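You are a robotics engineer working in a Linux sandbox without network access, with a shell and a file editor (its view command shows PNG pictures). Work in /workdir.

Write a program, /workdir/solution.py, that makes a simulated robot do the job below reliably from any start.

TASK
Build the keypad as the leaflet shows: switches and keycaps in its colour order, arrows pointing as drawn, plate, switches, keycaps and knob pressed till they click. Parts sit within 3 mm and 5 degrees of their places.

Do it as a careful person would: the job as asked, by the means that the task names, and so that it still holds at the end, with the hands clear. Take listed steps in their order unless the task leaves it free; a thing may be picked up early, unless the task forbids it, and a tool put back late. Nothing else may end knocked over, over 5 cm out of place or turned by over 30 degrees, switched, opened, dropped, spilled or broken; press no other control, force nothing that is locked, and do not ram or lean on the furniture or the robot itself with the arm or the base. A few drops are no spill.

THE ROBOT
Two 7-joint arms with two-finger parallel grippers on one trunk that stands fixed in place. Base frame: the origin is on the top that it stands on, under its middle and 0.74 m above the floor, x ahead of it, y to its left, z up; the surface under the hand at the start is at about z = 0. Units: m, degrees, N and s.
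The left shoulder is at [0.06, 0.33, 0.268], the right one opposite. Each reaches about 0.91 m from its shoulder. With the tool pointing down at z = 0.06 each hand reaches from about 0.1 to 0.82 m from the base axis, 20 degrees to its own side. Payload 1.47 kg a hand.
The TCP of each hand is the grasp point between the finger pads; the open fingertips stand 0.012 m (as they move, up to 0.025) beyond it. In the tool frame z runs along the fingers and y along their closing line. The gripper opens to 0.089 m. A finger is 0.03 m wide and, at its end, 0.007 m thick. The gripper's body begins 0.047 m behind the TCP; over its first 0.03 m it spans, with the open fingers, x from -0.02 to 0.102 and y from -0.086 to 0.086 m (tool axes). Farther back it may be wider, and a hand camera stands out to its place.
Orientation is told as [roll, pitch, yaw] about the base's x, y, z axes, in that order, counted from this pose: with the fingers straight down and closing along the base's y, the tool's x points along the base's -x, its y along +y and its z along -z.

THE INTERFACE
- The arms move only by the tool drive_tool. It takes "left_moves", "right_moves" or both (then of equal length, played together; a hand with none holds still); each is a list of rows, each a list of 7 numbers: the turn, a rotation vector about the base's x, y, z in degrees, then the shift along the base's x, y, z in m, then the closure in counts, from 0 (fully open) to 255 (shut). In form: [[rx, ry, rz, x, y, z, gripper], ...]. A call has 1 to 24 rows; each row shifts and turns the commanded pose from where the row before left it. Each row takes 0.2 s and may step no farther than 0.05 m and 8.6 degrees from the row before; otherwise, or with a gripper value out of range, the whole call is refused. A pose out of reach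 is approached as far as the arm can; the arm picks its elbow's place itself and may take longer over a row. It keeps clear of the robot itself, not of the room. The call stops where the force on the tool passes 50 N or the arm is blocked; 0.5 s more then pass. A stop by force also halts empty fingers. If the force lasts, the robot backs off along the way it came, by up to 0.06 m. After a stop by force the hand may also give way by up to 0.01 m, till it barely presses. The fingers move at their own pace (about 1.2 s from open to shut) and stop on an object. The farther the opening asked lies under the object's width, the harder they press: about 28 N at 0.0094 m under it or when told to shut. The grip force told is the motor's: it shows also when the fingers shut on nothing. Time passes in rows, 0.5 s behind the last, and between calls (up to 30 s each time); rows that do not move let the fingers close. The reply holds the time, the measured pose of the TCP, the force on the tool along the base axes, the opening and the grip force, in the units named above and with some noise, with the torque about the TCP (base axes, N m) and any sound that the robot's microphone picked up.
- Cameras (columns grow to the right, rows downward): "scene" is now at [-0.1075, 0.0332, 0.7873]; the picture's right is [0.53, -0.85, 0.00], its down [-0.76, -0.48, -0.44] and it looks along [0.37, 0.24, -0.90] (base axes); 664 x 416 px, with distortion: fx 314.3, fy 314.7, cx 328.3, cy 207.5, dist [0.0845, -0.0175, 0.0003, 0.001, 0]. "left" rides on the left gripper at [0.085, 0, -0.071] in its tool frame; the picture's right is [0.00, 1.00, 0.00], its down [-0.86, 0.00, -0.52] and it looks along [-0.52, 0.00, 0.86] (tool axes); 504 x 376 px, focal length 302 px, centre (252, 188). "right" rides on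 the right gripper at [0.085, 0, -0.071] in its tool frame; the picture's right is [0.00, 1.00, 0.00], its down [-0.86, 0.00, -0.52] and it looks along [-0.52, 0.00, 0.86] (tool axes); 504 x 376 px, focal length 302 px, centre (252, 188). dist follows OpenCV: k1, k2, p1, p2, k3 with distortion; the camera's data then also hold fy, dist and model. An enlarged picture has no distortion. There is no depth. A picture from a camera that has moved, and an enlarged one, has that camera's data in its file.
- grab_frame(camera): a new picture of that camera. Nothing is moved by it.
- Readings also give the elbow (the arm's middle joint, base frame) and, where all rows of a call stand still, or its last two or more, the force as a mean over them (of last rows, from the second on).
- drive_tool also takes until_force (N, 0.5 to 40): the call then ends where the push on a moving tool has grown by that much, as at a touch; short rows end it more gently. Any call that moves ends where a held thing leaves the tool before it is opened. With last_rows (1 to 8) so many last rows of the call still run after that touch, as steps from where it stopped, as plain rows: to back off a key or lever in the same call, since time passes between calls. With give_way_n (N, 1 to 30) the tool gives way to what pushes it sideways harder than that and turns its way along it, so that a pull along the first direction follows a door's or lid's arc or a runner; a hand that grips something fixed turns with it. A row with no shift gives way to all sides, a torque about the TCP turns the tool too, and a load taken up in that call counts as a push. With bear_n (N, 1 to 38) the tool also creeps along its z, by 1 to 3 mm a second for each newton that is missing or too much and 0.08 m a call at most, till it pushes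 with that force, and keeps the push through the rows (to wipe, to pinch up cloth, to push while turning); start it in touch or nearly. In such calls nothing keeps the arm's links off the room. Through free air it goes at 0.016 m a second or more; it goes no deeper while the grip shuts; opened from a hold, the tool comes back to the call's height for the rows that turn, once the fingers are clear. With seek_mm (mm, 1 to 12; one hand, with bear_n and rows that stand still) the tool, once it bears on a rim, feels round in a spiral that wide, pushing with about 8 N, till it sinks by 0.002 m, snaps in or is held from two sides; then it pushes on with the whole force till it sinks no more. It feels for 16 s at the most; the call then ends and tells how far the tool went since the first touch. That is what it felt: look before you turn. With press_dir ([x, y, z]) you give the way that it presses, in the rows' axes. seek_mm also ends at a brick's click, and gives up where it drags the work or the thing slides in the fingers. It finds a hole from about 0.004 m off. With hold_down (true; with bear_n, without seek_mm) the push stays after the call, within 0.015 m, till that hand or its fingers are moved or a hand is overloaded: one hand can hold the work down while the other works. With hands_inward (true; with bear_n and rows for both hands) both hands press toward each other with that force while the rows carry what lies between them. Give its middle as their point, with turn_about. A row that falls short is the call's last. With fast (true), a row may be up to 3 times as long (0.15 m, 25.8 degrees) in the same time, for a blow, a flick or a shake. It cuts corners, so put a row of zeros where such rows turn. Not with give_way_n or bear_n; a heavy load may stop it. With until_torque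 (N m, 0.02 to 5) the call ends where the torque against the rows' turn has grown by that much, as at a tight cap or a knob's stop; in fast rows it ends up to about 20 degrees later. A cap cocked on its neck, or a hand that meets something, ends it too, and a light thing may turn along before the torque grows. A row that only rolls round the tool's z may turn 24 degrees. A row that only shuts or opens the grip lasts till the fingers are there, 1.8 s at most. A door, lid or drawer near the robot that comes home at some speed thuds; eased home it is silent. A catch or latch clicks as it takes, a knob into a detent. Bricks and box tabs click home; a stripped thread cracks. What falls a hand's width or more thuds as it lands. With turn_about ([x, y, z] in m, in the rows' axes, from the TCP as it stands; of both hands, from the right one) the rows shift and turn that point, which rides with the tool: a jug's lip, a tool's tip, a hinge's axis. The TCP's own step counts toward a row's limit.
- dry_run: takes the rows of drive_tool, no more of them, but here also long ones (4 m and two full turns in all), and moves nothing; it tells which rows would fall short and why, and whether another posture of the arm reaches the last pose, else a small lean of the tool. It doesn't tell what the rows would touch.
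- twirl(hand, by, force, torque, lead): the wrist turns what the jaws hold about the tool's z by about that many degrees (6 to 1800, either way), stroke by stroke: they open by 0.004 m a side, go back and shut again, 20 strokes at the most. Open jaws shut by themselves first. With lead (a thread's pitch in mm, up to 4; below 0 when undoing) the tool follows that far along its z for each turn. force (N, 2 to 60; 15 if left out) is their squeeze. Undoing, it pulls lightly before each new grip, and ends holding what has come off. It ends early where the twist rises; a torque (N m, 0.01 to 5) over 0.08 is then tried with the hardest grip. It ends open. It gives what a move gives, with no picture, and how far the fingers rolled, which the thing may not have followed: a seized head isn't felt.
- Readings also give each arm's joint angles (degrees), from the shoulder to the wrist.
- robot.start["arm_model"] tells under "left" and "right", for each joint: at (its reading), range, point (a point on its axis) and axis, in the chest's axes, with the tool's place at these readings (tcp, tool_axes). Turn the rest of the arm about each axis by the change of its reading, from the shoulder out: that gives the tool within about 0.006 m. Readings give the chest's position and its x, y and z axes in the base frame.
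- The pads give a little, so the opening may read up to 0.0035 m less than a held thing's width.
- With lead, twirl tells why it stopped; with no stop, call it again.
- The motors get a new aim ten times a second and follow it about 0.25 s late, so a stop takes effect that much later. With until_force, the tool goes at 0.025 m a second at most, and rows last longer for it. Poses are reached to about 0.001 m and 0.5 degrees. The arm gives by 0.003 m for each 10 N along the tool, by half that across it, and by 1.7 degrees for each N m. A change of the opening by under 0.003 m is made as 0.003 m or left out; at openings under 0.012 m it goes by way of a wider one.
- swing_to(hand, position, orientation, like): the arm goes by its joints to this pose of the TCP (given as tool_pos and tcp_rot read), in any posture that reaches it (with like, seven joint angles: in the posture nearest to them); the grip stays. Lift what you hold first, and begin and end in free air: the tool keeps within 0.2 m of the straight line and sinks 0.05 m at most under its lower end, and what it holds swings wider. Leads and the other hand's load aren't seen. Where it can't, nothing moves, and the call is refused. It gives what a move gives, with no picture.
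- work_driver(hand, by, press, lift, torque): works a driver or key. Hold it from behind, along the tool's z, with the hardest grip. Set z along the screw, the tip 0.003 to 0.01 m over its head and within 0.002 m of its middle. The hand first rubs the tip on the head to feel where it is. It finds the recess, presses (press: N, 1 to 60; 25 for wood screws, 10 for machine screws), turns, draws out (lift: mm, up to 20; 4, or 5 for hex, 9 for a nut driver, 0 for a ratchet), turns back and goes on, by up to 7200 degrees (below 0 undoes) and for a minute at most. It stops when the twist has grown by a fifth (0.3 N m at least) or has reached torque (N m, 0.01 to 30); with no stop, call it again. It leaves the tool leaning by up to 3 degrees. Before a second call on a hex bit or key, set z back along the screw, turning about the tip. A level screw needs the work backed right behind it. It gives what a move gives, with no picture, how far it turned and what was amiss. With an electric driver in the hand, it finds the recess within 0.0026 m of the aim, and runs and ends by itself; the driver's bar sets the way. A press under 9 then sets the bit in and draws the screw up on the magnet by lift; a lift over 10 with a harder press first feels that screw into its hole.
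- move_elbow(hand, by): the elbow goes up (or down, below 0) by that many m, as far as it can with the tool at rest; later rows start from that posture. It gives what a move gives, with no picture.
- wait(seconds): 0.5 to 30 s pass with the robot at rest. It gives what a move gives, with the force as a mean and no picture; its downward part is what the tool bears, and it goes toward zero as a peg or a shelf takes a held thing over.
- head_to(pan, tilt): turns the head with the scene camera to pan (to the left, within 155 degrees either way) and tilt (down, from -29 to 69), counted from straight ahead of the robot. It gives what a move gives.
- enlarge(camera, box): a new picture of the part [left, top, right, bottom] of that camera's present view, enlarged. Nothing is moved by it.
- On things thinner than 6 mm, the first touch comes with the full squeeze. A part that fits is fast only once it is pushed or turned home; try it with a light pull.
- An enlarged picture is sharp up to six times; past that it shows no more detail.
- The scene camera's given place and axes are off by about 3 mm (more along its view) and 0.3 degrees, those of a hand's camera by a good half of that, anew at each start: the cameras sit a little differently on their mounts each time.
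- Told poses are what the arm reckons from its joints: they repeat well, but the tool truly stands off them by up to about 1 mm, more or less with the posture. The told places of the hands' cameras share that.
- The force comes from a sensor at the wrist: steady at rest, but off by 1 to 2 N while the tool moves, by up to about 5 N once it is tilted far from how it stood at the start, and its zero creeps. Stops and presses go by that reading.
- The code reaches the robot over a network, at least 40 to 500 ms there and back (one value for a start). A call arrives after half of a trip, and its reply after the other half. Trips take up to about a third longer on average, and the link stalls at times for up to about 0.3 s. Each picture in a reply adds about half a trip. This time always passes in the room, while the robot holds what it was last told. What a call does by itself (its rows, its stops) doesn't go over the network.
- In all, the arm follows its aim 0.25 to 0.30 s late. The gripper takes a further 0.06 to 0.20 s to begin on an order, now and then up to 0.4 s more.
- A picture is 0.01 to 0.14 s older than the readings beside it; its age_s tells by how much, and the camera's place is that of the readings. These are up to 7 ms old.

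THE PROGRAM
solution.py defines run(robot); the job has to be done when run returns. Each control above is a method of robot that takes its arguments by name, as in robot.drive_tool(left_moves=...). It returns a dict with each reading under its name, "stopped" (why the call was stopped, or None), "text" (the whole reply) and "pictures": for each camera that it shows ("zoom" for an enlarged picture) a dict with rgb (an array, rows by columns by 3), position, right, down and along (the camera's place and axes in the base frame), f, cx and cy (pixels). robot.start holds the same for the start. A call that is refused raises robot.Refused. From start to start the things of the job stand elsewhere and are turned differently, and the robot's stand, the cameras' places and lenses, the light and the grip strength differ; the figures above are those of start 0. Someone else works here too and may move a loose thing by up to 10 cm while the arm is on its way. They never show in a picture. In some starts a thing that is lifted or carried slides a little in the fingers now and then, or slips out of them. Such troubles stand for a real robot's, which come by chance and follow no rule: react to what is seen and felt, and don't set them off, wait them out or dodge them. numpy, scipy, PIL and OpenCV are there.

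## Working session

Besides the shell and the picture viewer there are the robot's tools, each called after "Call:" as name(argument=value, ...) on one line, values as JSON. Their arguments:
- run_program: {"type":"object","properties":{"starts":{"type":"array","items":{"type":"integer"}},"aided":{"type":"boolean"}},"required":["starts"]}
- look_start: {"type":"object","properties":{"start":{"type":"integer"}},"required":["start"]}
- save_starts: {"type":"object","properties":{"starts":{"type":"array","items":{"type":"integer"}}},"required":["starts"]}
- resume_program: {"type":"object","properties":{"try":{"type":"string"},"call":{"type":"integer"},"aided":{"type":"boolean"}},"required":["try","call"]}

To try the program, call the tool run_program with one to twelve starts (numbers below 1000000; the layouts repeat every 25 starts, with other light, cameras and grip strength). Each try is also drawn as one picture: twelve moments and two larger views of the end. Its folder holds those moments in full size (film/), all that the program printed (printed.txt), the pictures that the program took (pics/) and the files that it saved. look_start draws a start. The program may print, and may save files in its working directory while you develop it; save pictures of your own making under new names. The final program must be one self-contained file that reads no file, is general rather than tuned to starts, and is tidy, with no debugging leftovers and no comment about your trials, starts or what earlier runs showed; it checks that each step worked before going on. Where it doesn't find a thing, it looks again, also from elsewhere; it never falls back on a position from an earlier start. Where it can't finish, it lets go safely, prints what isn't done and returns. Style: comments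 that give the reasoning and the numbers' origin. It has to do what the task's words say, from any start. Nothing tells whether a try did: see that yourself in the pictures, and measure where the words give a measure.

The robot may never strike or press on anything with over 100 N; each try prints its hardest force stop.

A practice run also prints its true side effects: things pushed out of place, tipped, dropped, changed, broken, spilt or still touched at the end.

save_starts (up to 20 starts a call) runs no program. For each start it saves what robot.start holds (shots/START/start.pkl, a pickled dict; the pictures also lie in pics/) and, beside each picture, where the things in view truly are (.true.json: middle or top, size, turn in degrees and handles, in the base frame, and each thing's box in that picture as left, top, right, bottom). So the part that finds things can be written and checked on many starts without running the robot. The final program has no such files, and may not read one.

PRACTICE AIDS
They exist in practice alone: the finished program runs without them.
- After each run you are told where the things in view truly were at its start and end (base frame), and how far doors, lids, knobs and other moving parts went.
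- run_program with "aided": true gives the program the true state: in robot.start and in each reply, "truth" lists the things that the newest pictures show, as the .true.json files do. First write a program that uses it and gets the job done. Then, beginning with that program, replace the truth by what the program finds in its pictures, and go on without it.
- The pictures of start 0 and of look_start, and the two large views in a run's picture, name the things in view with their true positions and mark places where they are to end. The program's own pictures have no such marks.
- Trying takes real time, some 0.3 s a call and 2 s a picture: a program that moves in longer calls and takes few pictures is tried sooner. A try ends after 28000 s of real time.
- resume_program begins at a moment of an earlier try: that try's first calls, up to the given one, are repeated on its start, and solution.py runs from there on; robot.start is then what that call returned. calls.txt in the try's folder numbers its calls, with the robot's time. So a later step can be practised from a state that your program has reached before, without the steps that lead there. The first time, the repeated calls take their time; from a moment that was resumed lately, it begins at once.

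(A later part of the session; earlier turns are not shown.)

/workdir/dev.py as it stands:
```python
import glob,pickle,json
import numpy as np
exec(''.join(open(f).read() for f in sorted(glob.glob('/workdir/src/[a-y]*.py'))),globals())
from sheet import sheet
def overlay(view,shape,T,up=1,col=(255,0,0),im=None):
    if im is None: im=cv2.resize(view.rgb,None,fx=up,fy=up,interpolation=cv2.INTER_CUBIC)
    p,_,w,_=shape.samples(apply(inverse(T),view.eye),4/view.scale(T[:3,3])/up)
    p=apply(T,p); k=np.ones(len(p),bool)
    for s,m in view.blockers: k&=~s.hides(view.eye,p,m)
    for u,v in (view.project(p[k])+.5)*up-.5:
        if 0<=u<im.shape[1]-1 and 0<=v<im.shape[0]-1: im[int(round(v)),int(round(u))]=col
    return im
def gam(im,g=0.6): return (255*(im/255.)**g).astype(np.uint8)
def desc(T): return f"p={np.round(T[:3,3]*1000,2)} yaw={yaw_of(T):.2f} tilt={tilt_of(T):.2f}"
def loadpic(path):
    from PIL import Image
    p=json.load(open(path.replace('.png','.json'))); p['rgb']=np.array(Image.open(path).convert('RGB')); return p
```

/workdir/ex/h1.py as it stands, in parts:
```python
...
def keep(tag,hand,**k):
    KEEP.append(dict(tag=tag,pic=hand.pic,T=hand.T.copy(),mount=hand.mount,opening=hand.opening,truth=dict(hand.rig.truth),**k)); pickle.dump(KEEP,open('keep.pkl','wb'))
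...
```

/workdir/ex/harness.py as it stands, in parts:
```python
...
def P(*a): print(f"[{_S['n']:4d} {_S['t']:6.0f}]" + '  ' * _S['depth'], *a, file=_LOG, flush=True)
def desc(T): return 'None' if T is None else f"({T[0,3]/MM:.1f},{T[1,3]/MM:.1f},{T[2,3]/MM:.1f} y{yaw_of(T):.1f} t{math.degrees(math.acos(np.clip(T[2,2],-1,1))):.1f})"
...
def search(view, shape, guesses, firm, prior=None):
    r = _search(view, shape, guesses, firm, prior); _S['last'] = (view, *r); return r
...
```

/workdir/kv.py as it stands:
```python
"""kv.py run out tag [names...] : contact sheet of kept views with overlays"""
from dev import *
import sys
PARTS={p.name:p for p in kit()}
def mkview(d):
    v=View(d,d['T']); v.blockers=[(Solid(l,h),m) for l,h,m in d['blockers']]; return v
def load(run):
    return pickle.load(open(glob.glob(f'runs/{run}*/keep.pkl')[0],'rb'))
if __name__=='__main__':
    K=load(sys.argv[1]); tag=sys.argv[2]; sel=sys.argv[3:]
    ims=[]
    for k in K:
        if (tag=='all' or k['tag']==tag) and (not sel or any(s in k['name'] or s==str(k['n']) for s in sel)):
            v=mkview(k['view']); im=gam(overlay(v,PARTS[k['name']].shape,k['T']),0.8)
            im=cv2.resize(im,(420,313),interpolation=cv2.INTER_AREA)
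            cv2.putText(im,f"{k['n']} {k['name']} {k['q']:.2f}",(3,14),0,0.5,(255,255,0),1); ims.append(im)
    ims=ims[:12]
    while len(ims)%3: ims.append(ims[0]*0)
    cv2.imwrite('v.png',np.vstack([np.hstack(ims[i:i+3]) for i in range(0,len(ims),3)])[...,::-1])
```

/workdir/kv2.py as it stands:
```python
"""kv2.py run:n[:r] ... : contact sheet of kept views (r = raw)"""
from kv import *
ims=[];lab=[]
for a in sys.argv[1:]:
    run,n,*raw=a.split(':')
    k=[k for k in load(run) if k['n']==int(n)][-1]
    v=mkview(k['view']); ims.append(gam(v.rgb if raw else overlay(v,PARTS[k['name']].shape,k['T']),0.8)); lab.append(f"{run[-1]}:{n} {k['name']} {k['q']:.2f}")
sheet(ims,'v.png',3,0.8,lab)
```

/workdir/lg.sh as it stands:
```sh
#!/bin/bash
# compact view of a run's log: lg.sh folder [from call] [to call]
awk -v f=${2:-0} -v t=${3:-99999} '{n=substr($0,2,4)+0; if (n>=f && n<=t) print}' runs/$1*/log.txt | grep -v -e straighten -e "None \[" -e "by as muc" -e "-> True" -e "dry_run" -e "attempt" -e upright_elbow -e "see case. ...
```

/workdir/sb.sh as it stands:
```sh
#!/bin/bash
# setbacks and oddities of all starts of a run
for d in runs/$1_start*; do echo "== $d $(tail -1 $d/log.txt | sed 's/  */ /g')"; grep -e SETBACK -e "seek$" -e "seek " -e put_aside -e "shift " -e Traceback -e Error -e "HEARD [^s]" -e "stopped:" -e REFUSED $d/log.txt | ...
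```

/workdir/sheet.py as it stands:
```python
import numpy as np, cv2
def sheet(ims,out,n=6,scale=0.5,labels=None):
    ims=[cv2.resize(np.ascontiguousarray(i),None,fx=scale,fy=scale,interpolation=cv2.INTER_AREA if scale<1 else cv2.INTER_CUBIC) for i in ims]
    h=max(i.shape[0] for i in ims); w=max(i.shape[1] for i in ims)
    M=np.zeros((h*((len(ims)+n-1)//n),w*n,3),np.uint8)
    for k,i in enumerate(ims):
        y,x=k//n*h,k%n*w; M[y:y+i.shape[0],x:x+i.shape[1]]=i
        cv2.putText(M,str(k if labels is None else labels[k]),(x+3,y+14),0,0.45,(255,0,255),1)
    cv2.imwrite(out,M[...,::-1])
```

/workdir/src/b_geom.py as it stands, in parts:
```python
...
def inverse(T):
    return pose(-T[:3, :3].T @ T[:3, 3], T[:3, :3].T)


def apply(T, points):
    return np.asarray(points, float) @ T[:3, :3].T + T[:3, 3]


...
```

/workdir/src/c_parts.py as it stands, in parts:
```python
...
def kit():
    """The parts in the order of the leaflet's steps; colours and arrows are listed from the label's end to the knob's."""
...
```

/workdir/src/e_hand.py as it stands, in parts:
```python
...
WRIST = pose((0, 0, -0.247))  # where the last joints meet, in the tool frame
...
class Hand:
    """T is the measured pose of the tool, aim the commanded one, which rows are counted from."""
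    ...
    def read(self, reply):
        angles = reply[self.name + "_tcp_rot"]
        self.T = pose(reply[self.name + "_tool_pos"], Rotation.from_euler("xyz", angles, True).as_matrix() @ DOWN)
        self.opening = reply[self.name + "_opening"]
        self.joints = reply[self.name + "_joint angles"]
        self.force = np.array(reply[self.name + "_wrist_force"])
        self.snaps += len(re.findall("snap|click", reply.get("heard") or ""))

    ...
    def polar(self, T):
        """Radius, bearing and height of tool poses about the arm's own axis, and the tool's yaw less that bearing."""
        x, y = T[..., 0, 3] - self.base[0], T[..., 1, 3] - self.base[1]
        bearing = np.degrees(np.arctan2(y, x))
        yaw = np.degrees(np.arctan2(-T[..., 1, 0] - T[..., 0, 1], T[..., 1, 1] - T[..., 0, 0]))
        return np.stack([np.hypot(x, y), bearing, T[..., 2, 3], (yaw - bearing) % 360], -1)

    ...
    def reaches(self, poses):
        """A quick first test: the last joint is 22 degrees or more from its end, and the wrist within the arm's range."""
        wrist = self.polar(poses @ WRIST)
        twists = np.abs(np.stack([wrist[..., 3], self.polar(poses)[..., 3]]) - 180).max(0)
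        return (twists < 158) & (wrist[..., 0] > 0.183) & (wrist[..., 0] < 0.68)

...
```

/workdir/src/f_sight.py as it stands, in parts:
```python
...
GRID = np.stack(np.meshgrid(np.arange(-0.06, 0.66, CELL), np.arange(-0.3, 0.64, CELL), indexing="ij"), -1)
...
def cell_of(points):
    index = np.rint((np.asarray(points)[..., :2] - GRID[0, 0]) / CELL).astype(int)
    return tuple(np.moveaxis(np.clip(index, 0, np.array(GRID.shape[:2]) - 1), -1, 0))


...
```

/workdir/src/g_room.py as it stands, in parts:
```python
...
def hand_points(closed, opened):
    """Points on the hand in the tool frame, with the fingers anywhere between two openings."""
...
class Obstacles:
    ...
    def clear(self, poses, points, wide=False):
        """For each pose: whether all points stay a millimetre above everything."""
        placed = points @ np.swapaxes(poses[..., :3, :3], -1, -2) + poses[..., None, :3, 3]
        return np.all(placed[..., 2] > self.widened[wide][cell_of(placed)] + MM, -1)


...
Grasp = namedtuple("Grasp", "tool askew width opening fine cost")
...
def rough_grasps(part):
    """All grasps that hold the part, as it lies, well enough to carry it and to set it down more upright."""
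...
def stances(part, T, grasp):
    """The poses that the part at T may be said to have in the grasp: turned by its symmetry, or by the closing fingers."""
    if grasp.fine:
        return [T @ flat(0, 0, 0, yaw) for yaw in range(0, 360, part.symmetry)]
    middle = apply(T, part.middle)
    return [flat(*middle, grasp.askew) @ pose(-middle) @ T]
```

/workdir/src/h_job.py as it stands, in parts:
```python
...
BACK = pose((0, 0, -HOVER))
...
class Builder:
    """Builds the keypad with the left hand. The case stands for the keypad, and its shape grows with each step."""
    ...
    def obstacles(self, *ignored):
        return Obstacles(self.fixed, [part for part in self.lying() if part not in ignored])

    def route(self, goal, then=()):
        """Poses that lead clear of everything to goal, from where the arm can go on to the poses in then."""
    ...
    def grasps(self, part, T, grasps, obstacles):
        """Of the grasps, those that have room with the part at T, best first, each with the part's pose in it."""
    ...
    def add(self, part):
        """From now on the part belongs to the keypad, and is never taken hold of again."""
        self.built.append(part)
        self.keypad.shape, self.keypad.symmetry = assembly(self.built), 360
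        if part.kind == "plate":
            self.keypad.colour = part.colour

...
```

```bash
cd /workdir && cp solution.py good_036_dev.py; ./sb.sh 036; for s in 3 4 5 6 7; do grep -c "HEARD snap" runs/036_start$s/log.txt; done; ./lg.sh 036_start0 330 | head -70
```

```text
== runs/036_start0 [ 472 690] END real 785 pics 99
65 seek;118 put_aside;140 seek;173 seek;202 put_aside;259 seek;265 seek;266 seek;273 seek;274 seek;277 ! yellow switch doesn't go into its seat;279 put_aside;297 ! case has moved;322 seek;323 seek;329 seek;335 seek;336 seek;338 ! yellow switch doesn't go into its seat;340 put_aside;362 seek;390  the held thing left the tool; the comma [0.3803, 0.1864, 0.0971] ;390 ! arm was stopped on its way;410 shift green keycap;423 put_aside;432 shift green keycap;435 ! fingers can't get at the green keycap;438 shift green keycap;441 ! fingers can't get at the green keycap;444 shift green keycap;447 ! fingers can't get at the green keycap;450 shift green keycap;453 ! fingers can't get at the green keycap;456 shift green keycap;459 ! fingers can't get at the green keycap;462 shift green keycap;465 ! fingers can't get at the green keycap;468 shift green keycap;471 ! fingers can't get at the green keycap;
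== runs/036_start3 [ 567 784] END real 836 pics 102
70 seek;94 seek;121 put_aside;143 seek;178 seek;204 put_aside;226 seek;250 put_aside;253 HEARD thud [0.8, 0.4, 0.4];253  the held thing left the tool; the comman [0.1104, 0.0938, 0.2153];253 ! arm was stopped on its way;278 put_aside;295 put_aside;344 put_aside;357 SETBACK a finger met something beside the green keycap;367 put_aside;477 put_aside;526 put_aside;548 seek;
== runs/036_start4 [ 523 730] END real 734 pics 100
116 put_aside;194 ! fingers missed the brown switch;199 ! brown switch has moved;219 ! brown switch has moved;245 ! brown switch has moved;272 put_aside;320 put_aside;342 seek;503 seek;
== runs/036_start5 [ 524 814] END real 904 pics 94
65 seek;89 seek;124 seek;125 seek;131 seek;132 seek;139 seek;142 ! red switch doesn't go into its seat;144 put_aside;166 seek;200 seek;289 put_aside;338 put_aside;425 put_aside;446 ! teal keycap has slid in the fingers;448 put_aside;504 seek;
== runs/036_start6 [ 499 721] END real 783 pics 92
67 put_aside;113 seek;179 seek;213 seek;239 put_aside;261 seek;290 put_aside;341 put_aside;424 put_aside;479 seek;
== runs/036_start7 [ 459 711] END real 726 pics 86
91 seek;218 put_aside;267 put_aside;314 put_aside;
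10
10
10
10
10
330  it sank and bears again, or is held from [0.3353, 0.183, 0.0502] [-1.1, -3.4, 0.1]
332 psf (-0.2,-0.8,11.9 y0.1 t0.3) [-0.9 0.4 -0.5]
333 in hand yellow switch q=0.87 deg [-0.2 0.1 0. ] mm [-1.14 -0.04 0. ] freez=-1.34 op=14.0
333 keypad moved [ 0.86 -2.05] -0.81
335 psf (0.3,-0.2,6.8 y0.2 t0.2) [-0.9 0.4 -0.1]
335 seek
336  it sank and bears again, or is held from [0.3342, 0.1824, 0.0504] [-1.8, -3.7, 0.9]
336 psf (-1.1,0.8,3.2 y-0.8 t0.8) [-1.8 -3.7 0.9]
336 seek
337  it sank and bears again, or is held from [0.3318, 0.1824, 0.0501] [-0.8, -1.3, 0.4]
338 SETBACK the yellow switch doesn't go into its seat
340 gripped 14.0
340 put_aside
341 in hand yellow switch q=0.96 deg [ 0.3 -0.2 -0. ] mm [-1.01 0.04 0. ] freez=-0.92 op=14.0
346 -> False 
346 take yellow switch [4]
350 see yellow switch (317.4,258.1,0.7 y176.2 t0.3) q=0.94 OK
352 grasp G(fine=True askew=0 c=0.0 (5.0,0.0,31.3 y0.0 t180.0)) world (312.0,258.4,31.3 y0.0 t180.0)
354 gripped 14.4
355 insert
359 psf (0.1,-0.5,11.4 y-0.0 t0.2) [-0.8 0. -0.5]
360 in hand yellow switch q=0.86 deg [ 0.3 -0.4 0. ] mm [0.92 0.07 0. ] freez=0.53 op=14.4
360 keypad moved [0.26 0.1 ] 0.02
362 psf (0.5,0.4,3.1 y-0.1 t0.3) [-0.8 0.4 -0.5]
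362 seek
363  it sank and bears again, or is held from [0.3243, 0.187, 0.0478] [0.0, 1.0, 0.3]
363 psf (7.7,-3.2,0.6 y-1.7 t0.9) [0. 1. 0.3]
364 press yellow switch
373 HEARD snap [-5.1, 3.7, 16.1]
378 see case (341.8,184.8,0.3 y174.6 t0.0) q=0.89 OK
379 seated True yellow switch (0.1,0.0,0.0 y-0.1 t0.0) q=0.90
379 take green keycap [3]
383 see green keycap (304.8,419.7,6.2 y-76.3 t0.1) q=0.82 OK
385 grasp G(fine=True askew=0 c=0.0 (6.5,0.0,26.3 y0.0 t180.0)) world (306.4,413.2,32.3 y0.0 t180.0)
387 gripped 17.9
388 insert
390  the held thing left the tool; the comma [0.3803, 0.1864, 0.0971] [-0.8, 0.5, -0.5]
390 SETBACK the arm was stopped on its way
391 survey [1]
407 see green keycap (445.6,236.3,-0.2 y173.7 t0.8) q=0.86 OK
407 take green keycap [3]
410 see green keycap (445.4,235.3,0.3 y174.0 t0.1) q=0.75 OK
410 grasp None world
410 -> False 
410 shift green keycap
410 take green keycap
413 see green keycap (445.3,235.5,0.7 y173.9 t0.2) q=0.76 OK
413 grasp None world
413 -> False 
413 take case
417 see case (341.8,184.8,0.1 y174.6 t0.1) q=0.87 OK
418 see teal keycap (253.9,155.4,0.2 y-73.7 t0.3) q=0.85 OK
420 grasp G(fine=False askew=0 c=8.0 (6.0,0.0,24.7 y0.0 t180.0)) world (335.8,185.4,24.7 y0.0 t180.0)
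422 gripped 50.1
423 put_aside
424 in hand case q=0.90 deg [ 0.1 -0.3 0. ] mm [-0.62 0.02 0. ] freez=-0.03 op=50.1
429 -> False 
429 take green keycap [6]
432 see green keycap (445.3,235.4,0.4 y174.0 t0.2) q=0.81 OK
432 grasp None world
432 -> False 
432 shift green keycap
432 take green keycap
435 see green keycap (445.4,235.5,0.5 y174.0 t0.3) q=0.80 OK
435 grasp None world
435 -> False 
435 SETBACK the fingers can't get at the green keycap
435 take green keycap [6]
438 see green keycap (445.4,235.5,0.5 y174.0 t0.3) q=0.80 OK
438 grasp None world
```

```bash
cd /workdir && ./lg.sh 036_start0 250 330 | grep -v "^[0-9]* seek"; echo; ./lg.sh 036_start5 116 168 | grep -v "^[0-9]* seek"; grep -n -A22 "def insert" good_026_dev.py | sed -n 8,60p | cut -c1-150
```

```text
251 gripped 14.4
252 insert
256 psf (0.2,-0.7,11.8 y-0.1 t0.1) [-0.8 0.1 -0.5]
257 in hand yellow switch q=0.86 deg [0.2 0.2 0. ] mm [-0.98 0.1 0. ] freez=1.03 op=14.4
257 keypad moved [0.2 0.1] 0.02
259 psf (-0.7,-0.1,4.3 y0.1 t0.1) [-0.4 -0.5 0.2]
260  it sank and bears again, or is held from [0.343, 0.1699, 0.0517] [-0.9, -3.2, 0.0]
262 psf (-0.4,-1.4,11.7 y-0.3 t0.4) [-0.7 -0.1 -0.6]
263 in hand yellow switch q=0.89 deg [ 0.5 -0.5 -0. ] mm [2.29 0.08 0. ] freez=-1.55 op=14.0
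263 keypad moved [ 0.65 -0.66] -0.19
265 psf (0.4,-0.2,7.8 y-0.1 t0.1) [-0.5 0. -0.2]
266  it sank and bears again, or is held from [0.3419, 0.1713, 0.0517] [-1.8, -3.7, 0.7]
266 psf (2.6,-0.6,4.5 y-0.7 t0.2) [-1.8 -3.7 0.7]
270 psf (1.7,-0.7,11.2 y0.4 t0.6) [-4.6 1.3 0.4]
271 in hand yellow switch q=0.94 deg [ 0.7 -0.6 -0. ] mm [ 0.26 0.13 -2.03] freez=-2.03 op=14.0
271 keypad moved [0. 0.] 0.0
273 psf (-0.1,0.4,7.3 y-0.1 t0.2) [-1.8 0.3 -0.2]
274 psf (2.0,1.5,4.9 y2.0 t0.3) [-3.6 -2.7 8.5]
275 psf (1.0,-1.9,4.0 y0.0 t0.0) [-5.1 1. 8.4]
277 SETBACK the yellow switch doesn't go into its seat
279 gripped 14.0
279 put_aside
280 in hand yellow switch q=0.91 deg [ 0.7 -1.1 -0. ] mm [0.95 0.13 0. ] freez=-0.27 op=14.0
285 -> False 
285 take yellow switch [4]
289 see yellow switch (336.8,239.2,0.9 y-163.7 t0.2) q=0.91 OK
291 grasp G(fine=True askew=0 c=0.0 (5.0,0.0,31.3 y0.0 t180.0)) world (335.3,244.6,31.3 y0.0 t180.0)
293 gripped 14.4
294 insert
297 see case (357.2,175.8,-0.1 y-179.6 t0.0) q=0.35 NO 
297 SETBACK the case has moved
298 gripped 14.4
298 survey [1]
312 see case (281.9,-145.9,6.6 y89.9 t0.8) q=0.36 NO 
315 insert
319 psf (0.0,-0.5,11.2 y-0.2 t0.1) [-0.7 0.2 -0.6]
320 in hand yellow switch q=0.91 deg [-0.2 0.1 0. ] mm [-1.24 -0.01 0. ] freez=-1.30 op=14.0
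320 keypad moved [-0.17 -0.04] 0.01
322 psf (-1.2,-0.1,5.4 y0.2 t0.2) [-0.8 0.2 -0.4]
323  it sank and bears again, or is held from [0.336, 0.179, 0.0508] [2.1, 0.0, -0.6]
323 psf (2.1,1.3,3.5 y-0.7 t0.5) [ 2.1 0. -0.6]
324  it sank and bears again, or is held from [0.336, 0.1803, 0.0508] [-1.3, -3.2, 1.3]
326 psf (0.1,-1.4,11.4 y0.1 t0.3) [-0.9 0.2 -0.7]
327 in hand yellow switch q=0.94 deg [-0.4 0.1 0. ] mm [-1.17 -0.08 0. ] freez=-1.24 op=14.0
327 keypad moved [ 3.64 -0.35] -1.78
329 psf (-1.1,-0.7,3.2 y0.0 t0.1) [0.1 0.1 0.4]
330  it sank and bears again, or is held from [0.3353, 0.183, 0.0502] [-1.1, -3.4, 0.1]

116 gripped 14.4
117 insert
121 psf (-0.3,0.6,11.2 y0.2 t0.2) [-0.4 0.1 -0.3]
122 in hand red switch q=0.94 deg [-0.3 0.7 0. ] mm [-2.28 -0.1 0. ] freez=-1.28 op=14.0
122 keypad moved [-0.2 -0.3] -0.07
124 psf (0.1,-1.3,7.4 y0.1 t0.1) [-0.6 0.6 0.5]
125  it sank and bears again, or is held from [0.2429, 0.1609, 0.0513] [-0.8, -2.2, 1.2]
125 psf (-3.1,-0.9,4.0 y0.2 t0.5) [-0.8 -2.2 1.2]
126  it sank and bears again, or is held from [0.2383, 0.1642, 0.0508] [-0.7, 0.3, 2.1]
128 psf (0.0,-0.2,11.7 y-0.3 t0.1) [-0.6 0.2 0. ]
129 in hand red switch q=0.97 deg [-0.6 0.5 0. ] mm [-2.04 -0.2 0. ] freez=-1.61 op=14.0
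129 keypad moved [0. 0.] 0.0
131 psf (-0.1,0.3,7.2 y0.0 t0.1) [-0.6 0.2 0.2]
132 psf (-2.3,2.4,6.4 y-0.7 t0.4) [-3.7 -3.4 9.9]
136 psf (0.1,-0.0,11.7 y-0.4 t0.1) [-0.9 0.5 -0.2]
137 in hand red switch q=0.98 deg [-0.7 0.9 -0. ] mm [-1.66 -0.19 0. ] freez=-0.71 op=14.0
137 keypad moved [0. 0.] 0.0
139 psf (-0.6,-0.9,6.3 y0.1 t0.3) [-0.8 0.6 0.2]
142 SETBACK the red switch doesn't go into its seat
144 gripped 14.0
144 put_aside
145 in hand red switch q=0.94 deg [-0.5 1. -0. ] mm [-1.53 -0.16 0. ] freez=-0.35 op=14.0
150 -> False 
150 take red switch [4]
154 see red switch (255.5,95.9,1.3 y-2.2 t0.4) q=0.87 OK
156 grasp G(fine=True askew=0 c=0.0 (5.0,0.0,31.3 y0.0 t180.0)) world (261.3,95.6,31.3 y0.0 t180.0)
158 gripped 14.4
159 insert
163 psf (-0.4,-0.3,11.6 y-0.0 t0.2) [-0.9 0.2 -0.5]
164 in hand red switch q=0.85 deg [-0.2 0.8 0. ] mm [-0.19 -0.11 0. ] freez=0.87 op=14.4
164 keypad moved [0.25 0.17] -0.01
166 psf (-0.1,-0.0,3.1 y0.0 t0.1) [-0.8 0.4 -0.6]
167  it sank and bears again, or is held from [0.2372, 0.1656, 0.0489] [-2.1, -1.8, 0.7]
167 psf (-0.9,0.8,1.6 y-1.4 t0.4) [-2.1 -1.8 0.7]
168 press red switch
1268-        self.relocate(keypad)
1269-        if not self.workable(keypad.T):
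1270-            raise Setback("the keypad has moved")
1271-        above = (kind.entry - kind.seat + 4) * MM
1272-        self.follow([raised(self.seat(part) @ inverse(self.held[2]), above + 3 * MM)])
1273-        for x, y in ((0, 0), (0, 0), (0.6, 0), (-0.6, 0), (0, 0.6), (0, -0.6), (1.1, 0), (-1.1, 0)):
1274-            self.check_hold()
1275-            self.line_up()
1276-            inside = self.held[2]
1277-            if not is_near(inverse(inside), grasp.tool, 2.5 if part.small else 8, 4 if part.small else 8, part.kind == "knob"):
1278-                raise Setback(f"the {part.name} has slid in the fingers")
1279-            goal = self.seat(part) @ pose((x * MM, y * MM, 0)) @ inverse(inside)
1280-            self.follow([raised(goal, above - 2 * MM)])
1281-            hand.move(raised(goal, -3 * MM), step=MM, until_force=4)
1282-            self.check_hold()
1283-            if hand.T[2, 3] - goal[2, 3] < min(2.4, (kind.entry - kind.seat) * 0.6) * MM:
```

```bash
cd /workdir && cat > ins.py <<'E'
import sys,glob,re,numpy as np
from kv import *
rows=[]
for d in sorted(sum((glob.glob(f'runs/{r}_start*') for r in sys.argv[1:]),[])):
    L=open(d+'/log.txt').read().split('\n'); K={k['n']:k for k in pickle.load(open(d+'/keep.pkl','rb')) if k['tag']=='held'}
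    for i,l in enumerate(L):
        m=re.search(r'\[ *(\d+).*in hand (.*) q=(\S+) tool-nominal deg \[(.*)\] mm \[(.*)\] freez=(\S+) op=(\S+)',l)
        if m and 'keypad moved' in L[i+1]:
            z=[]
            for q in L[i+2:i+14]:
                if 'in hand' in q or 'press' in q or 'SETBACK' in q or 'see ' in q: break
                p=re.search(r'seat frame \((\S+),(\S+),(\S+) y(\S+)',q)
                if p: z.append(p.groups())
            k=K[int(m[1])]; cam=apply(inverse(k['keypad']),k['view']['T'][:3,3])-apply(inverse(k['keypad']),k['tool'][:3,3]); sgn=np.sign(cam[0])
            mm=np.array(m[5].split(),float)
            rows.append((m[2].split()[-1],d[5:8]+d[14:],m[1],float(m[3]),round(mm[0]*sgn,2),mm[1],mm[2],float(m[6]),m[7],f'first({float(z[0][0])*sgn:.1f},{z[0][1]})' if z else '',[float(a[2]) for a in z]))
for r in sorted(rows,key=lambda r:r[0]): print(*r)
E
python3 ins.py 034 036 > /tmp/ins.txt; grep switch /tmp/ins.txt | cut -d' ' -f2-
```

```text
0340 137 0.77 0.3 0.02 0.0 -0.1 14.4 first(-0.2,0.3) [1.7]
0340 169 0.95 1.1 0.04 0.0 -0.26 14.0 first(0.2,-0.0) [2.0]
0340 219 0.83 0.39 0.05 0.0 0.42 14.4 first(-0.3,0.1) [1.2]
0340 254 0.86 -0.86 0.0 0.0 0.94 14.4 first(0.0,-0.4) [4.4, 0.8]
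0341 121 0.82 -0.82 -0.01 0.0 1.79 14.5 first(0.3,-0.4) [3.5, 0.9]
0341 157 0.74 -0.15 0.03 0.0 0.33 14.5 first(0.8,-0.7) [4.6, 1.2]
0341 208 0.8 -0.25 -0.11 0.0 0.07 14.5 first(-0.3,-0.4) [4.3, 1.3]
0341 241 0.84 -0.92 -0.01 0.0 0.44 14.5 first(-0.3,-0.2) [1.1]
0342 158 0.81 -0.59 -0.04 0.0 -0.06 14.4 first(-0.2,0.1) [3.5, 1.2]
0342 192 0.81 -0.44 -0.04 0.0 1.02 14.4 first(-0.6,0.0) [3.0, 0.5]
0342 227 0.82 -0.33 -0.03 0.0 -0.14 14.4 first(-0.4,0.1) [3.1, 0.7]
0342 261 0.78 -0.54 -0.12 0.0 0.77 14.4 first(-0.3,0.2) [1.0]
0343 141 0.72 1.22 0.04 0.0 -0.41 14.4 first(0.8,0.6) [3.9, 1.7]
0343 176 0.74 -0.12 -0.02 0.0 0.4 14.4 first(0.3,0.1) [0.5]
0360 138 0.86 -0.69 0.0 0.0 0.64 14.4 first(0.6,-0.2) [4.7, 1.4]
0360 171 0.84 0.18 0.05 0.0 0.04 14.4 first(0.0,0.4) [3.9, 1.5]
0360 222 0.84 -0.42 0.09 0.0 0.54 14.4 first(-0.3,0.3) [1.0]
0360 257 0.86 -0.98 0.1 0.0 1.03 14.4 first(-0.7,-0.1) [4.3, 11.7]
0360 263 0.89 2.29 0.08 0.0 -1.55 14.0 first(0.4,-0.2) [7.8, 4.5, 11.2]
0360 271 0.94 0.26 0.13 -2.03 -2.03 14.0 first(-0.1,0.4) [7.3, 4.9, 4.0]
0360 320 0.91 1.24 -0.01 0.0 -1.3 14.0 first(1.2,-0.1) [5.4, 3.5, 11.4]
0360 327 0.94 1.17 -0.08 0.0 -1.24 14.0 first(1.1,-0.7) [3.2, 11.9]
0360 333 0.87 1.14 -0.04 0.0 -1.34 14.0 first(-0.3,-0.2) [6.8, 3.2]
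0360 360 0.86 -0.92 0.07 0.0 0.53 14.4 first(-0.5,0.4) [3.1, 0.6]
0363 141 0.76 0.15 0.02 0.0 0.1 14.4 first(0.3,0.2) [3.5, 0.7]
0363 176 0.73 0.01 -0.03 0.0 -0.14 14.4 first(0.1,0.8) [4.2, 1.4]
0363 224 0.71 0.46 0.07 0.0 0.33 14.4 first(0.1,-0.1) [3.3, 0.9]
0363 315 0.79 -0.8 0.09 0.0 0.83 14.4 first(-0.1,0.3) [0.4]
0364 136 0.84 -0.12 -0.08 0.0 -0.26 14.5 first(0.4,-0.7) [1.3]
0364 168 0.76 -0.18 -0.16 0.0 0.43 14.5 first(-0.3,-0.3) [0.8]
0364 292 0.77 0.58 -0.11 0.0 -0.17 14.5 first(-0.5,-0.5) [1.3]
0364 340 0.85 -0.06 -0.06 0.0 0.47 14.5 first(-0.2,-0.2) [3.8, 0.6]
0365 122 0.94 2.28 -0.1 0.0 -1.28 14.0 first(-0.1,-1.3) [7.4, 4.0, 11.7]
0365 129 0.97 2.04 -0.2 0.0 -1.61 14.0 first(0.1,0.3) [7.2, 6.4, 11.7]
0365 137 0.98 1.66 -0.19 0.0 -0.71 14.0 first(0.6,-0.9) [6.3]
0365 164 0.85 0.19 -0.11 0.0 0.87 14.4 first(0.1,-0.0) [3.1, 1.6]
0365 198 0.82 0.25 0.12 0.0 0.38 14.4 first(0.2,-0.1) [3.9, 1.7]
0365 231 0.88 -0.63 -0.14 0.0 1.34 14.4 first(-0.6,-0.2) [0.4]
0365 263 0.86 -0.07 -0.09 0.0 1.59 14.4 first(-0.4,-0.3) [0.5]
0366 145 0.81 -0.05 0.22 0.0 0.75 14.4 first(0.0,-0.0) [1.3]
0366 177 0.79 -0.53 -0.19 0.0 -0.44 14.4 first(0.2,0.2) [4.3, 1.1]
0366 211 0.8 0.91 0.18 0.0 0.45 14.4 first(0.0,0.1) [3.4, 1.5]
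0366 259 0.85 -1.08 -0.08 0.0 0.34 14.4 first(-0.5,0.4) [3.4, 0.8]
0367 124 0.82 -0.76 -0.02 0.0 1.47 14.4 first(-0.5,0.3) [1.1]
0367 156 0.79 -0.19 0.1 0.0 0.49 14.4 first(-0.4,0.4) [1.0]
0367 189 0.78 -0.64 0.09 0.0 0.47 14.4 first(-0.2,0.3) [1.2]
0367 238 0.73 0.21 -0.01 0.0 0.56 14.4 first(0.1,0.2) [1.4]
```

```bash
cd /workdir && grep -v switch /tmp/ins.txt | grep -v keycap; grep keycap /tmp/ins.txt | cut -d' ' -f2- | awk '{printf "%s | ", $0; if (NR%2==0) print ""}'; cat > st.py <<'E'
from dev import *
import zlib
def state(run,n):
    S=pickle.load(open(glob.glob(f'runs/{run}*')[0]+'/states.pkl','rb')); n=max(k for k in S if k<=n)
    d=pickle.loads(zlib.decompress(S[n]))
    b=Builder.__new__(Builder); b.hand=Hand.__new__(Hand); b.hand.__dict__.update(d['hand']); b.hand.can_follow=lambda poses:True
    b.parts=kit(); b.keypad=b.parts[0]; b.built=[]; b.held=None; b.unheard=[]
    for p,T in zip(b.parts,d['T']): p.T=T
    for i in d['built']: b.add(b.parts[i])
    for k in 'oriented hold holders fixed gains'.split(): setattr(b,k,d[k])
    if d['held']: b.held=(b.parts[d['held'][0]],Grasp(*d['held'][1]),d['held'][2])
    b.P={p.name:p for p in b.parts}
    return b
def hmap(b):
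    h=b.obstacles().heights
    return cv2.applyColorMap(np.uint8(np.clip(np.sqrt(h/0.1),0,1)*255),cv2.COLORMAP_VIRIDIS)[::-1,::-1]
if __name__=='__main__':
    import sys
    cv2.imwrite('v.png',np.hstack([hmap(state(a.split(':')[0],int(a.split(':')[1]))) for a in sys.argv[1:]]))
E
python3 st.py 036_start0:100 036_start0:432
```

```text
board 0340 63 0.83 -0.61 0.14 0.0 0.04 8.8 first(-0.5,0.2) [-0.5]
board 0341 65 0.81 -2.76 0.27 0.0 1.02 8.8 first(-0.1,-0.0) [2.0]
board 0342 77 0.78 2.31 0.2 2.22 2.22 8.8 first(0.3,0.5) [2.7, 1.7]
board 0343 67 0.86 -0.18 0.38 0.0 -0.13 8.8 first(-0.1,0.3) [3.2, -1.2]
board 0360 63 0.73 2.62 -0.36 2.55 2.55 9.2 first(-0.5,-0.0) [2.6, 2.0]
board 0363 68 0.83 -0.19 0.43 0.0 -0.42 8.8 first(-0.4,0.6) [3.5, -0.8]
board 0364 64 0.88 -0.32 0.42 0.0 -0.34 8.8 first(0.1,-0.0) [0.2]
board 0365 63 0.77 1.64 0.77 0.0 0.28 8.8 first(0.9,-0.1) [4.2, -0.6]
board 0366 89 0.86 0.97 0.02 0.0 -0.71 8.8 first(-0.4,-0.0) [0.2]
board 0367 67 0.86 1.29 0.98 2.41 2.41 8.8 first(0.6,0.3) [0.8]
knob 0341 403 0.81 -0.98 0.01 0.0 0.41 19.1 first(-0.2,-0.8) [0.2]
knob 0342 475 0.83 -0.8 0.1 0.0 -0.56 19.2 first(0.1,-0.0) [7.6, -0.3]
knob 0363 546 0.78 0.47 0.01 0.0 -0.24 20.0 first(-0.4,0.3) [7.8, 0.0]
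knob 0364 501 0.84 0.02 0.07 0.0 -0.8 19.2 first(-0.2,-0.5) [8.1, 0.9]
knob 0365 502 0.83 0.62 -0.12 0.0 -1.99 19.2 first(0.0,-0.6) [11.0, 2.3]
knob 0366 477 0.8 -1.18 0.09 0.0 -0.08 19.2 first(-0.0,-1.1) [6.9, -0.3]
knob 0367 438 0.79 -0.11 0.16 0.0 -0.15 19.3 first(-0.7,0.2) [0.8]
plate 0340 88 0.95 -0.95 0.01 0.0 0.37 50.1 first(-0.1,0.3) [0.9]
plate 0341 87 0.98 -1.28 -0.0 0.0 0.98 50.0 first(0.2,-0.8) [5.3, -0.1]
plate 0342 104 0.93 -1.25 0.07 0.0 0.39 50.0 first(1.2,-0.2) [4.6, 0.3]
plate 0343 91 0.95 0.1 -0.03 0.0 -0.07 50.0 first(0.9,0.5) [5.6, 0.2]
plate 0360 90 0.95 -0.84 0.0 0.0 0.67 50.1 first(-0.1,0.0) [0.3]
plate 0363 92 0.95 0.51 -0.06 0.0 0.22 50.0 first(0.7,0.6) [5.6, 0.0]
plate 0364 86 0.97 0.17 0.02 0.0 0.5 50.0 first(-0.2,0.0) [0.3]
plate 0365 87 0.96 0.72 0.03 0.0 -0.22 50.0 first(1.1,-0.3) [6.2, 0.7]
plate 0366 111 0.94 -0.45 -0.08 0.0 -0.23 50.0 first(-0.0,0.0) [2.9, 1.4]
plate 0367 89 0.95 -1.19 -0.0 0.0 1.19 50.0 first(-0.4,0.6) [5.2, 0.1]
0341 273 0.79 -0.29 -0.04 0.0 1.01 18.1 first(-0.3,-0.1) [0.8] | 0341 306 0.84 -0.45 -0.03 0.0 0.47 18.1 first(0.0,-0.2) [1.3] | 
0341 337 0.92 -0.49 -0.03 0.0 0.49 18.1 first(-0.4,-0.3) [1.1] | 0341 370 0.9 0.19 0.01 0.0 0.04 18.1 first(-0.1,-0.1) [1.5] | 
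0342 314 0.76 -1.08 0.05 0.0 0.36 18.1 first(-0.1,0.1) [0.7] | 0342 346 0.77 -2.47 0.08 0.0 0.81 18.1 first(-0.5,0.1) [0.8] | 
0342 396 0.86 -1.4 0.06 0.0 0.99 18.1 first(-0.0,-0.5) [0.1] | 0342 427 0.88 0.29 0.02 0.0 -0.33 18.1 first(0.2,-0.4) [1.7] | 
0363 389 0.77 -0.36 0.03 0.0 0.55 18.0 first(-0.4,0.6) [0.8] | 0363 420 0.82 0.61 -0.03 0.0 0.36 18.0 first(0.0,0.5) [0.9] | 
0363 451 0.84 1.53 -0.03 0.0 -0.19 18.0 first(1.0,0.5) [1.2] | 0363 500 0.85 0.33 -0.04 0.0 0.7 18.0 first(0.0,-0.0) [0.6] | 
0364 373 0.77 0.44 0.1 0.0 0.08 18.0 first(-0.3,-0.7) [1.5] | 0364 406 0.85 0.38 0.07 0.0 -0.04 18.0 first(0.6,-0.2) [1.4] | 
0364 437 0.93 -0.28 0.02 0.0 1.03 18.0 first(-0.5,-0.3) [0.4] | 0364 469 0.88 -0.27 -0.03 0.0 0.49 18.0 first(0.2,-0.6) [0.9] | 
0365 309 0.79 0.49 -0.11 0.0 0.59 18.0 first(0.2,-0.3) [1.2] | 0365 362 0.79 -0.05 0.03 0.0 0.2 18.0 first(0.4,0.2) [1.4] | 
0365 396 0.89 0.98 -0.0 0.0 -0.33 18.0 first(0.7,0.0) [1.9] | 0365 468 0.92 0.6 -0.08 0.0 -0.13 18.0 first(0.1,0.0) [1.5] | 
0366 313 0.74 -0.45 -0.05 0.0 -0.04 18.0 first(-0.1,0.3) [1.2] | 0366 361 0.75 0.38 -0.06 0.0 -0.72 18.0 first(0.7,0.1) [2.0] | 
0366 395 0.85 -0.11 -0.1 0.0 -0.5 18.0 first(0.5,0.1) [1.8] | 0366 444 0.85 -0.46 -0.08 0.0 -0.17 18.0 first(0.0,-0.0) [1.1] | 
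0367 287 0.7 -0.11 -0.02 0.0 0.92 18.0 first(-0.0,0.2) [1.2] | 0367 335 0.76 0.18 -0.04 0.0 0.23 18.0 first(0.6,0.3) [2.0] | 
0367 368 0.82 0.18 -0.02 0.0 0.08 18.0 first(0.7,0.2) [1.9] | 0367 402 0.93 0.08 0.04 0.0 0.73 18.0 first(-0.3,0.4) [1.3] | 
```

View /workdir/v.png

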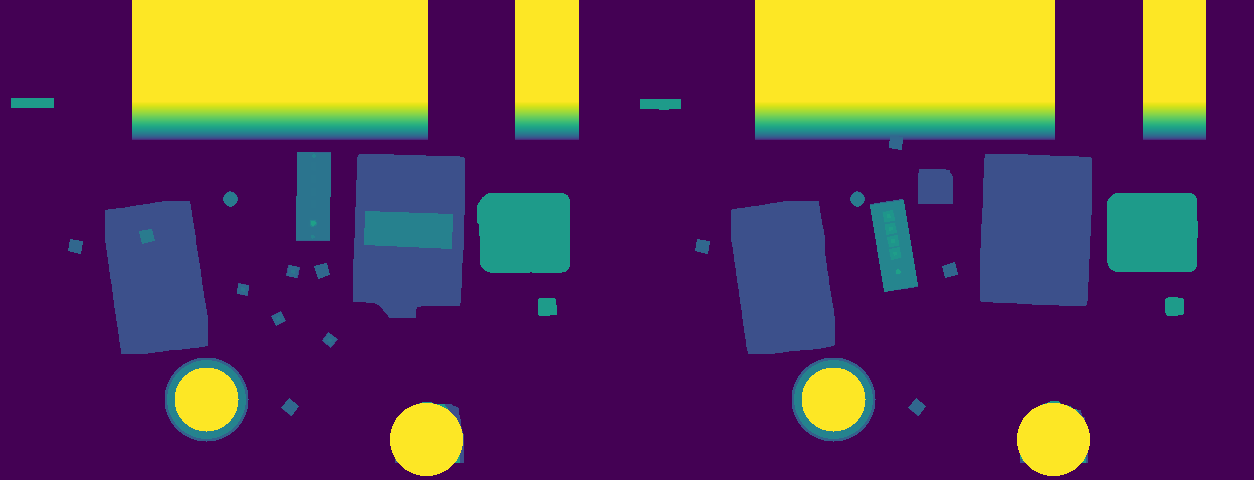

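```bash
cd /workdir && cat > t13.py <<'E'
from st import *
b=state('036_start0',432); p=b.P['green keycap']; print(desc(p.T))
i,j=cell_of(np.array([0.44,0.236])); print([(round(GRID[k,j,0],4),round(float(b.fixed[k,j]),4)) for k in range(i,i+16,2)])
ob=b.obstacles(p); rows={}
for g in rough_grasps(p):
    if g.askew: continue
    T=stances(p,p.T,g)[0]; G=T@g.tool; pts=hand_points(g.width,g.opening)
    key=(tuple(np.round(G[:3,2],2)),tuple(np.round(G[:2,0],2)))
    w=b.hand.polar(G@WRIST)
    r=rows.setdefault(key,[np.round(w[[0,3]],3),0,0,0,0,0]); r[1]+=int(b.hand.reaches(G)); r[2]+=int(ob.clear(G,pts[:48])); r[3]+=int(ob.clear(G,pts[:-66])); r[4]+=int(ob.clear(G,pts[:-48]));r[5]+=int(ob.clear(G,pts))
for k,r in rows.items():
    if r[2]: print(np.array(k[0]),np.array(k[1]),r)
gs=b.grasps(p,p.T,rough_grasps(p),ob); print(len(gs))
for g,T in gs: print(g.askew,np.round((T@g.tool)[:3,2],2),b.route(T@g.tool@BACK) is not None)
E
python3 t13.py; grep -c DRY runs/036_start0/log.txt; python3 kv2.py 036_start0:432:r 036_start0:407:r
```

```text
p=[445.64 235.77   0.  ] yaw=173.93 tilt=0.00
[(np.float64(0.4395), 0.0), (np.float64(0.4425), 0.0), (np.float64(0.4455), 0.0), (np.float64(0.4485), 0.0), (np.float64(0.4515), 0.0043), (np.float64(0.4545), 0.0095), (np.float64(0.4575), 0.0147), (np.float64(0.4605), 0.0199)]
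0
0
```

View /workdir/v.png

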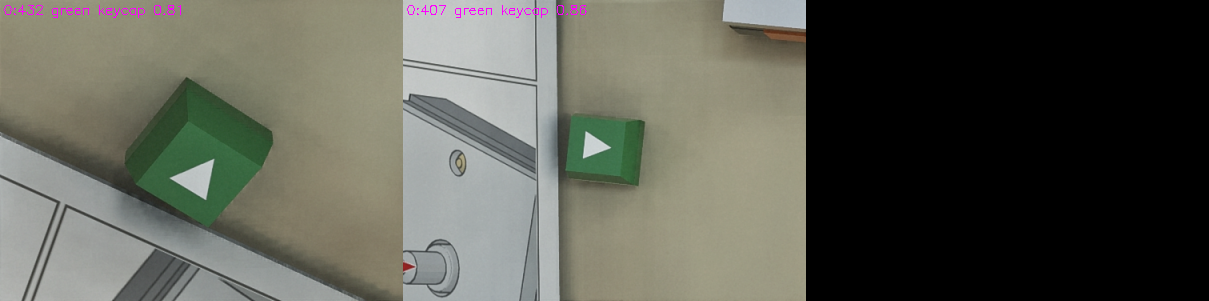

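```bash
cd /workdir && awk '{n=substr($0,2,4)+0; if (n>=244 && n<=254) print}' runs/036_start3/log.txt | cut -c1-230 | sed 's/  */ /g'; ./lg.sh 036_start3 254 368 | grep -v -e psf -e "keypad moved" | head -60; echo; ./lg.sh 036_start4 184 275
```

```text
[ 245 331] see yellow switch (118.2,184.5,0.5 y51.0 t0.2) q=0.92 OK (118.6,184.9,0.0 y51.0 t0.0)
[ 247 332] grasp G(fine=False askew=0 c=9.5 (-4.9,0.0,29.9 y0.0 t161.0)) world (115.5,181.1,29.9 y51.0 t161.0) j [79.6, -37.5, 11.3, 175.9, -6.6, 55.7, -37.0]
[ 249 338] gripped 15.6
[ 250 339] -> True 
[ 250 339] put_aside
[ 251 339] in hand yellow switch q=0.84 tool-nominal deg [-0.3 0.1 0.1] mm [-1.47 0.01 -0.5 ] freez=-0.78 op=15.6
[ 253 342] HEARD thud [0.8, 0.4, 0.4]
[ 253 342] stopped: stopped in row 9 (left hand): the held thing left the tool; the comman [0.1104, 0.0938, 0.2153] [0.8, 0.4, 0.4]
[ 253 342] SETBACK the arm was stopped on its way
[ 254 342] attempt yellow switch
[ 254 342] straighten_arm
[ 254 342] -> None [70.7, -29.9, 11.6, 144.7, -1.7, 82.6, -22.4]
[ 254 342] survey [1]
254 survey [1]
269 see yellow switch (132.8,97.4,10.5 y-110.8 t98.7) q=0.85 OK
269 take yellow switch [4]
273 see yellow switch (131.3,97.6,9.4 y-110.4 t99.4) q=0.89 OK
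275 grasp G(fine=False askew=0 c=22.3 (25.1,0.0,5.3 y0.0 t80.6)) world (134.5,105.9,32.6 y69.4 t179.8)
277 gripped 15.6
278 put_aside
279 in hand yellow switch q=0.90 deg [-0.3 0. -0.1] mm [ 0.11 -0.03 0.67] freez=0.72 op=15.6
286 -> False 
286 take yellow switch [4]
290 see yellow switch (111.5,87.2,9.4 y144.3 t99.4) q=0.91 OK
292 grasp G(fine=False askew=0 c=19.8 (-22.5,0.0,12.6 y180.0 t90.6)) world (98.9,96.3,28.8 y-35.9 t170.0)
294 gripped 15.6
295 put_aside
296 in hand yellow switch q=0.83 deg [ 0.4 -0.1 -0.3] mm [0.01 0.07 0.33] freez=-0.26 op=15.6
301 -> False 
301 take yellow switch [4]
305 see yellow switch (117.6,82.8,0.4 y53.3 t0.4) q=0.95 OK
307 grasp G(fine=True askew=0 c=0.0 (5.0,0.0,31.3 y0.0 t180.0)) world (113.9,85.6,31.3 y0.0 t180.0)
309 gripped 14.4
310 insert
315 in hand yellow switch q=0.79 deg [ 0.3 0.4 -0. ] mm [-0.8 0.09 0. ] freez=0.83 op=14.4
318 press yellow switch
329 HEARD snap [-6.0, 2.3, 24.0]
335 seated True yellow switch (0.1,-0.0,0.0 y0.1 t0.0) q=0.87
335 take green keycap [6]
339 see green keycap (390.8,399.0,2.8 y15.1 t21.1) q=0.79 OK
341 grasp G(fine=False askew=0 c=11.0 (-11.0,0.0,29.6 y180.0 t148.9)) world (391.5,399.0,34.8 y-162.1 t170.0)
343 gripped 18.0
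344 put_aside
345 in hand green keycap q=0.58 deg [-2. -0.5 0. ] mm [ 0.76 -0.57 0.43] freez=0.69 op=18.0
350 -> False 
350 take green keycap [6]
354 see green keycap (343.8,293.7,0.1 y28.1 t0.3) q=0.81 OK
356 grasp G(fine=True askew=0 c=0.0 (6.5,0.0,26.3 y0.0 t180.0)) world (349.5,296.7,26.3 y0.0 t180.0)
357 SETBACK a finger met something beside the green keycap
358 take green keycap [6]
362 see green keycap (343.9,293.7,0.0 y28.2 t0.3) q=0.80 OK
364 grasp G(fine=True askew=0 c=1.4 (6.5,0.0,32.1 y0.0 t180.0)) world (349.6,296.8,32.1 y0.0 t180.0)
366 gripped 16.0
367 put_aside
368 in hand green keycap q=0.71 deg [-0. 0.1 -0. ] mm [ 0.67 -0.01 0. ] freez=0.76 op=16.0

185 seated True blue switch (0.0,-0.0,0.0 y0.0 t0.0) q=0.90
185 take brown switch [4]
189 see brown switch (198.3,266.1,0.3 y51.4 t0.1) q=0.94 OK
191 grasp G(fine=False askew=0 c=9.3 (-0.0,-1.7,29.7 y90.0 t161.0)) world (199.3,265.3,29.7 y141.4 t161.0)
194 SETBACK the fingers missed the brown switch
195 take brown switch [4]
199 SETBACK the brown switch has moved
200 survey [1]
216 see brown switch (498.2,569.4,9.4 y-50.5 t143.3) q=0.60 OK
216 take brown switch [4]
219 SETBACK the brown switch has moved
222 survey [1]
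239 see brown switch (491.0,599.8,7.7 y-115.8 t64.8) q=0.59 NO 
240 see brown switch (496.9,568.6,11.3 y-54.4 t142.4) q=0.63 OK
240 take brown switch [4]
245 SETBACK the brown switch has moved
246 survey [1]
263 see brown switch (128.9,225.9,2.3 y56.5 t0.8) q=0.85 OK
263 take brown switch [4]
267 see brown switch (127.9,225.2,0.2 y56.5 t0.0) q=0.92 OK
269 grasp G(fine=False askew=0 c=9.5 (-0.0,-4.9,29.9 y90.0 t161.0)) world (131.7,222.6,29.9 y146.5 t161.0)
271 gripped 15.2
272 put_aside
273 in hand brown switch q=0.84 deg [-0.1 -0.4 0.2] mm [-0.07 -0.69 -0.23] freez=-1.13 op=15.2
```

```bash
cd /workdir && awk '{n=substr($0,2,4)+0; if (n>=356 && n<=358) print}' runs/036_start3/log.txt | cut -c1-230 | sed 's/  */ /g'; grep -h -B3 "finger met" runs/03*/log.txt | grep stopped | cut -c1-200; python3 kv2.py 036_start3:354:r 036_start4:216 036_start3:269 036_start3:345 036_start6:395 036_start6:361; grep -A14 "in hand orange" runs/036_start6/log.txt | tail -16 | cut -c1-170 | sed 's/  */ /g'
```

```text
[ 356 493] grasp G(fine=True askew=0 c=0.0 (6.5,0.0,26.3 y0.0 t180.0)) world (349.5,296.7,26.3 y0.0 t180.0) j [44.4, -21.5, -42.6, 163.2, -26.0, 35.8, 53.8]
[ 357 497] stopped: stopped in row 18 (left hand): the force on the tool changed by as muc [0.3498, 0.2966, 0.0307] [0.3, -0.2, 0.2]
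[ 357 497] SETBACK a finger met something beside the green keycap
[ 358 499] attempt green keycap
[ 358 499] straighten_arm
[ 358 499] -> None [43.0, -22.7, -41.2, 163.2, -25.2, 36.8, 53.1]
[ 358 499] take green keycap [6]
[ 357    497]     stopped: stopped in row 18 (left hand): the force on the tool changed by as muc [0.3498, 0.2966, 0.0307] [0.3, -0.2, 0.2]
[ 360 528] part in seat frame (0.4,0.1,10.3 y0.2 t0.3) [0.4 0.2 1.1]
[ 361 528] in hand orange keycap q=0.75 tool-nominal deg [ 0.1 0. -0. ] mm [ 0.38 -0.06 0. ] freez=-0.72 op=18.0
[ 361 528] keypad moved [ 0.06 -0.06] -0.02
[ 363 533] stopped: stopped in row 5 (left hand): the force on the tool changed by as much [0.2875, 0.1356, 0.0559] [-0.1, 0.4, 1.3]
[ 363 533] part in seat frame (0.7,0.1,2.0 y0.0 t0.3) [-0.1 0.4 1.3]
[ 364 534] press orange keycap
[ 368 539] stopped: stopped in row 7 (left hand): the force on the tool changed by as much [0.2875, 0.1351, 0.0641] [0.0, 0.3, 1.7]
[ 375 548] HEARD snap [-4.0, 3.7, 24.2]
[ 380 552] see case (304.6,144.1,0.3 y27.7 t0.0) q=0.86 OK (304.6,144.1,0.0 y27.7 t0.0)
[ 381 552] seated True orange keycap (-0.1,0.0,0.0 y2.0 t0.0) q=0.72
[ 381 552] -> True 
[ 381 552] attempt purple keycap
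[ 381 552] straighten_arm
[ 381 552] -> None [8.6, -26.0, 35.2, 160.6, 21.4, 42.7, 52.4]
[ 381 552] take purple keycap [6]
[ 385 556] see purple keycap (202.4,186.2,-0.6 y-0.1 t0.2) q=0.92 OK (202.8,186.2,0.0 y-0.1 t0.0)
```

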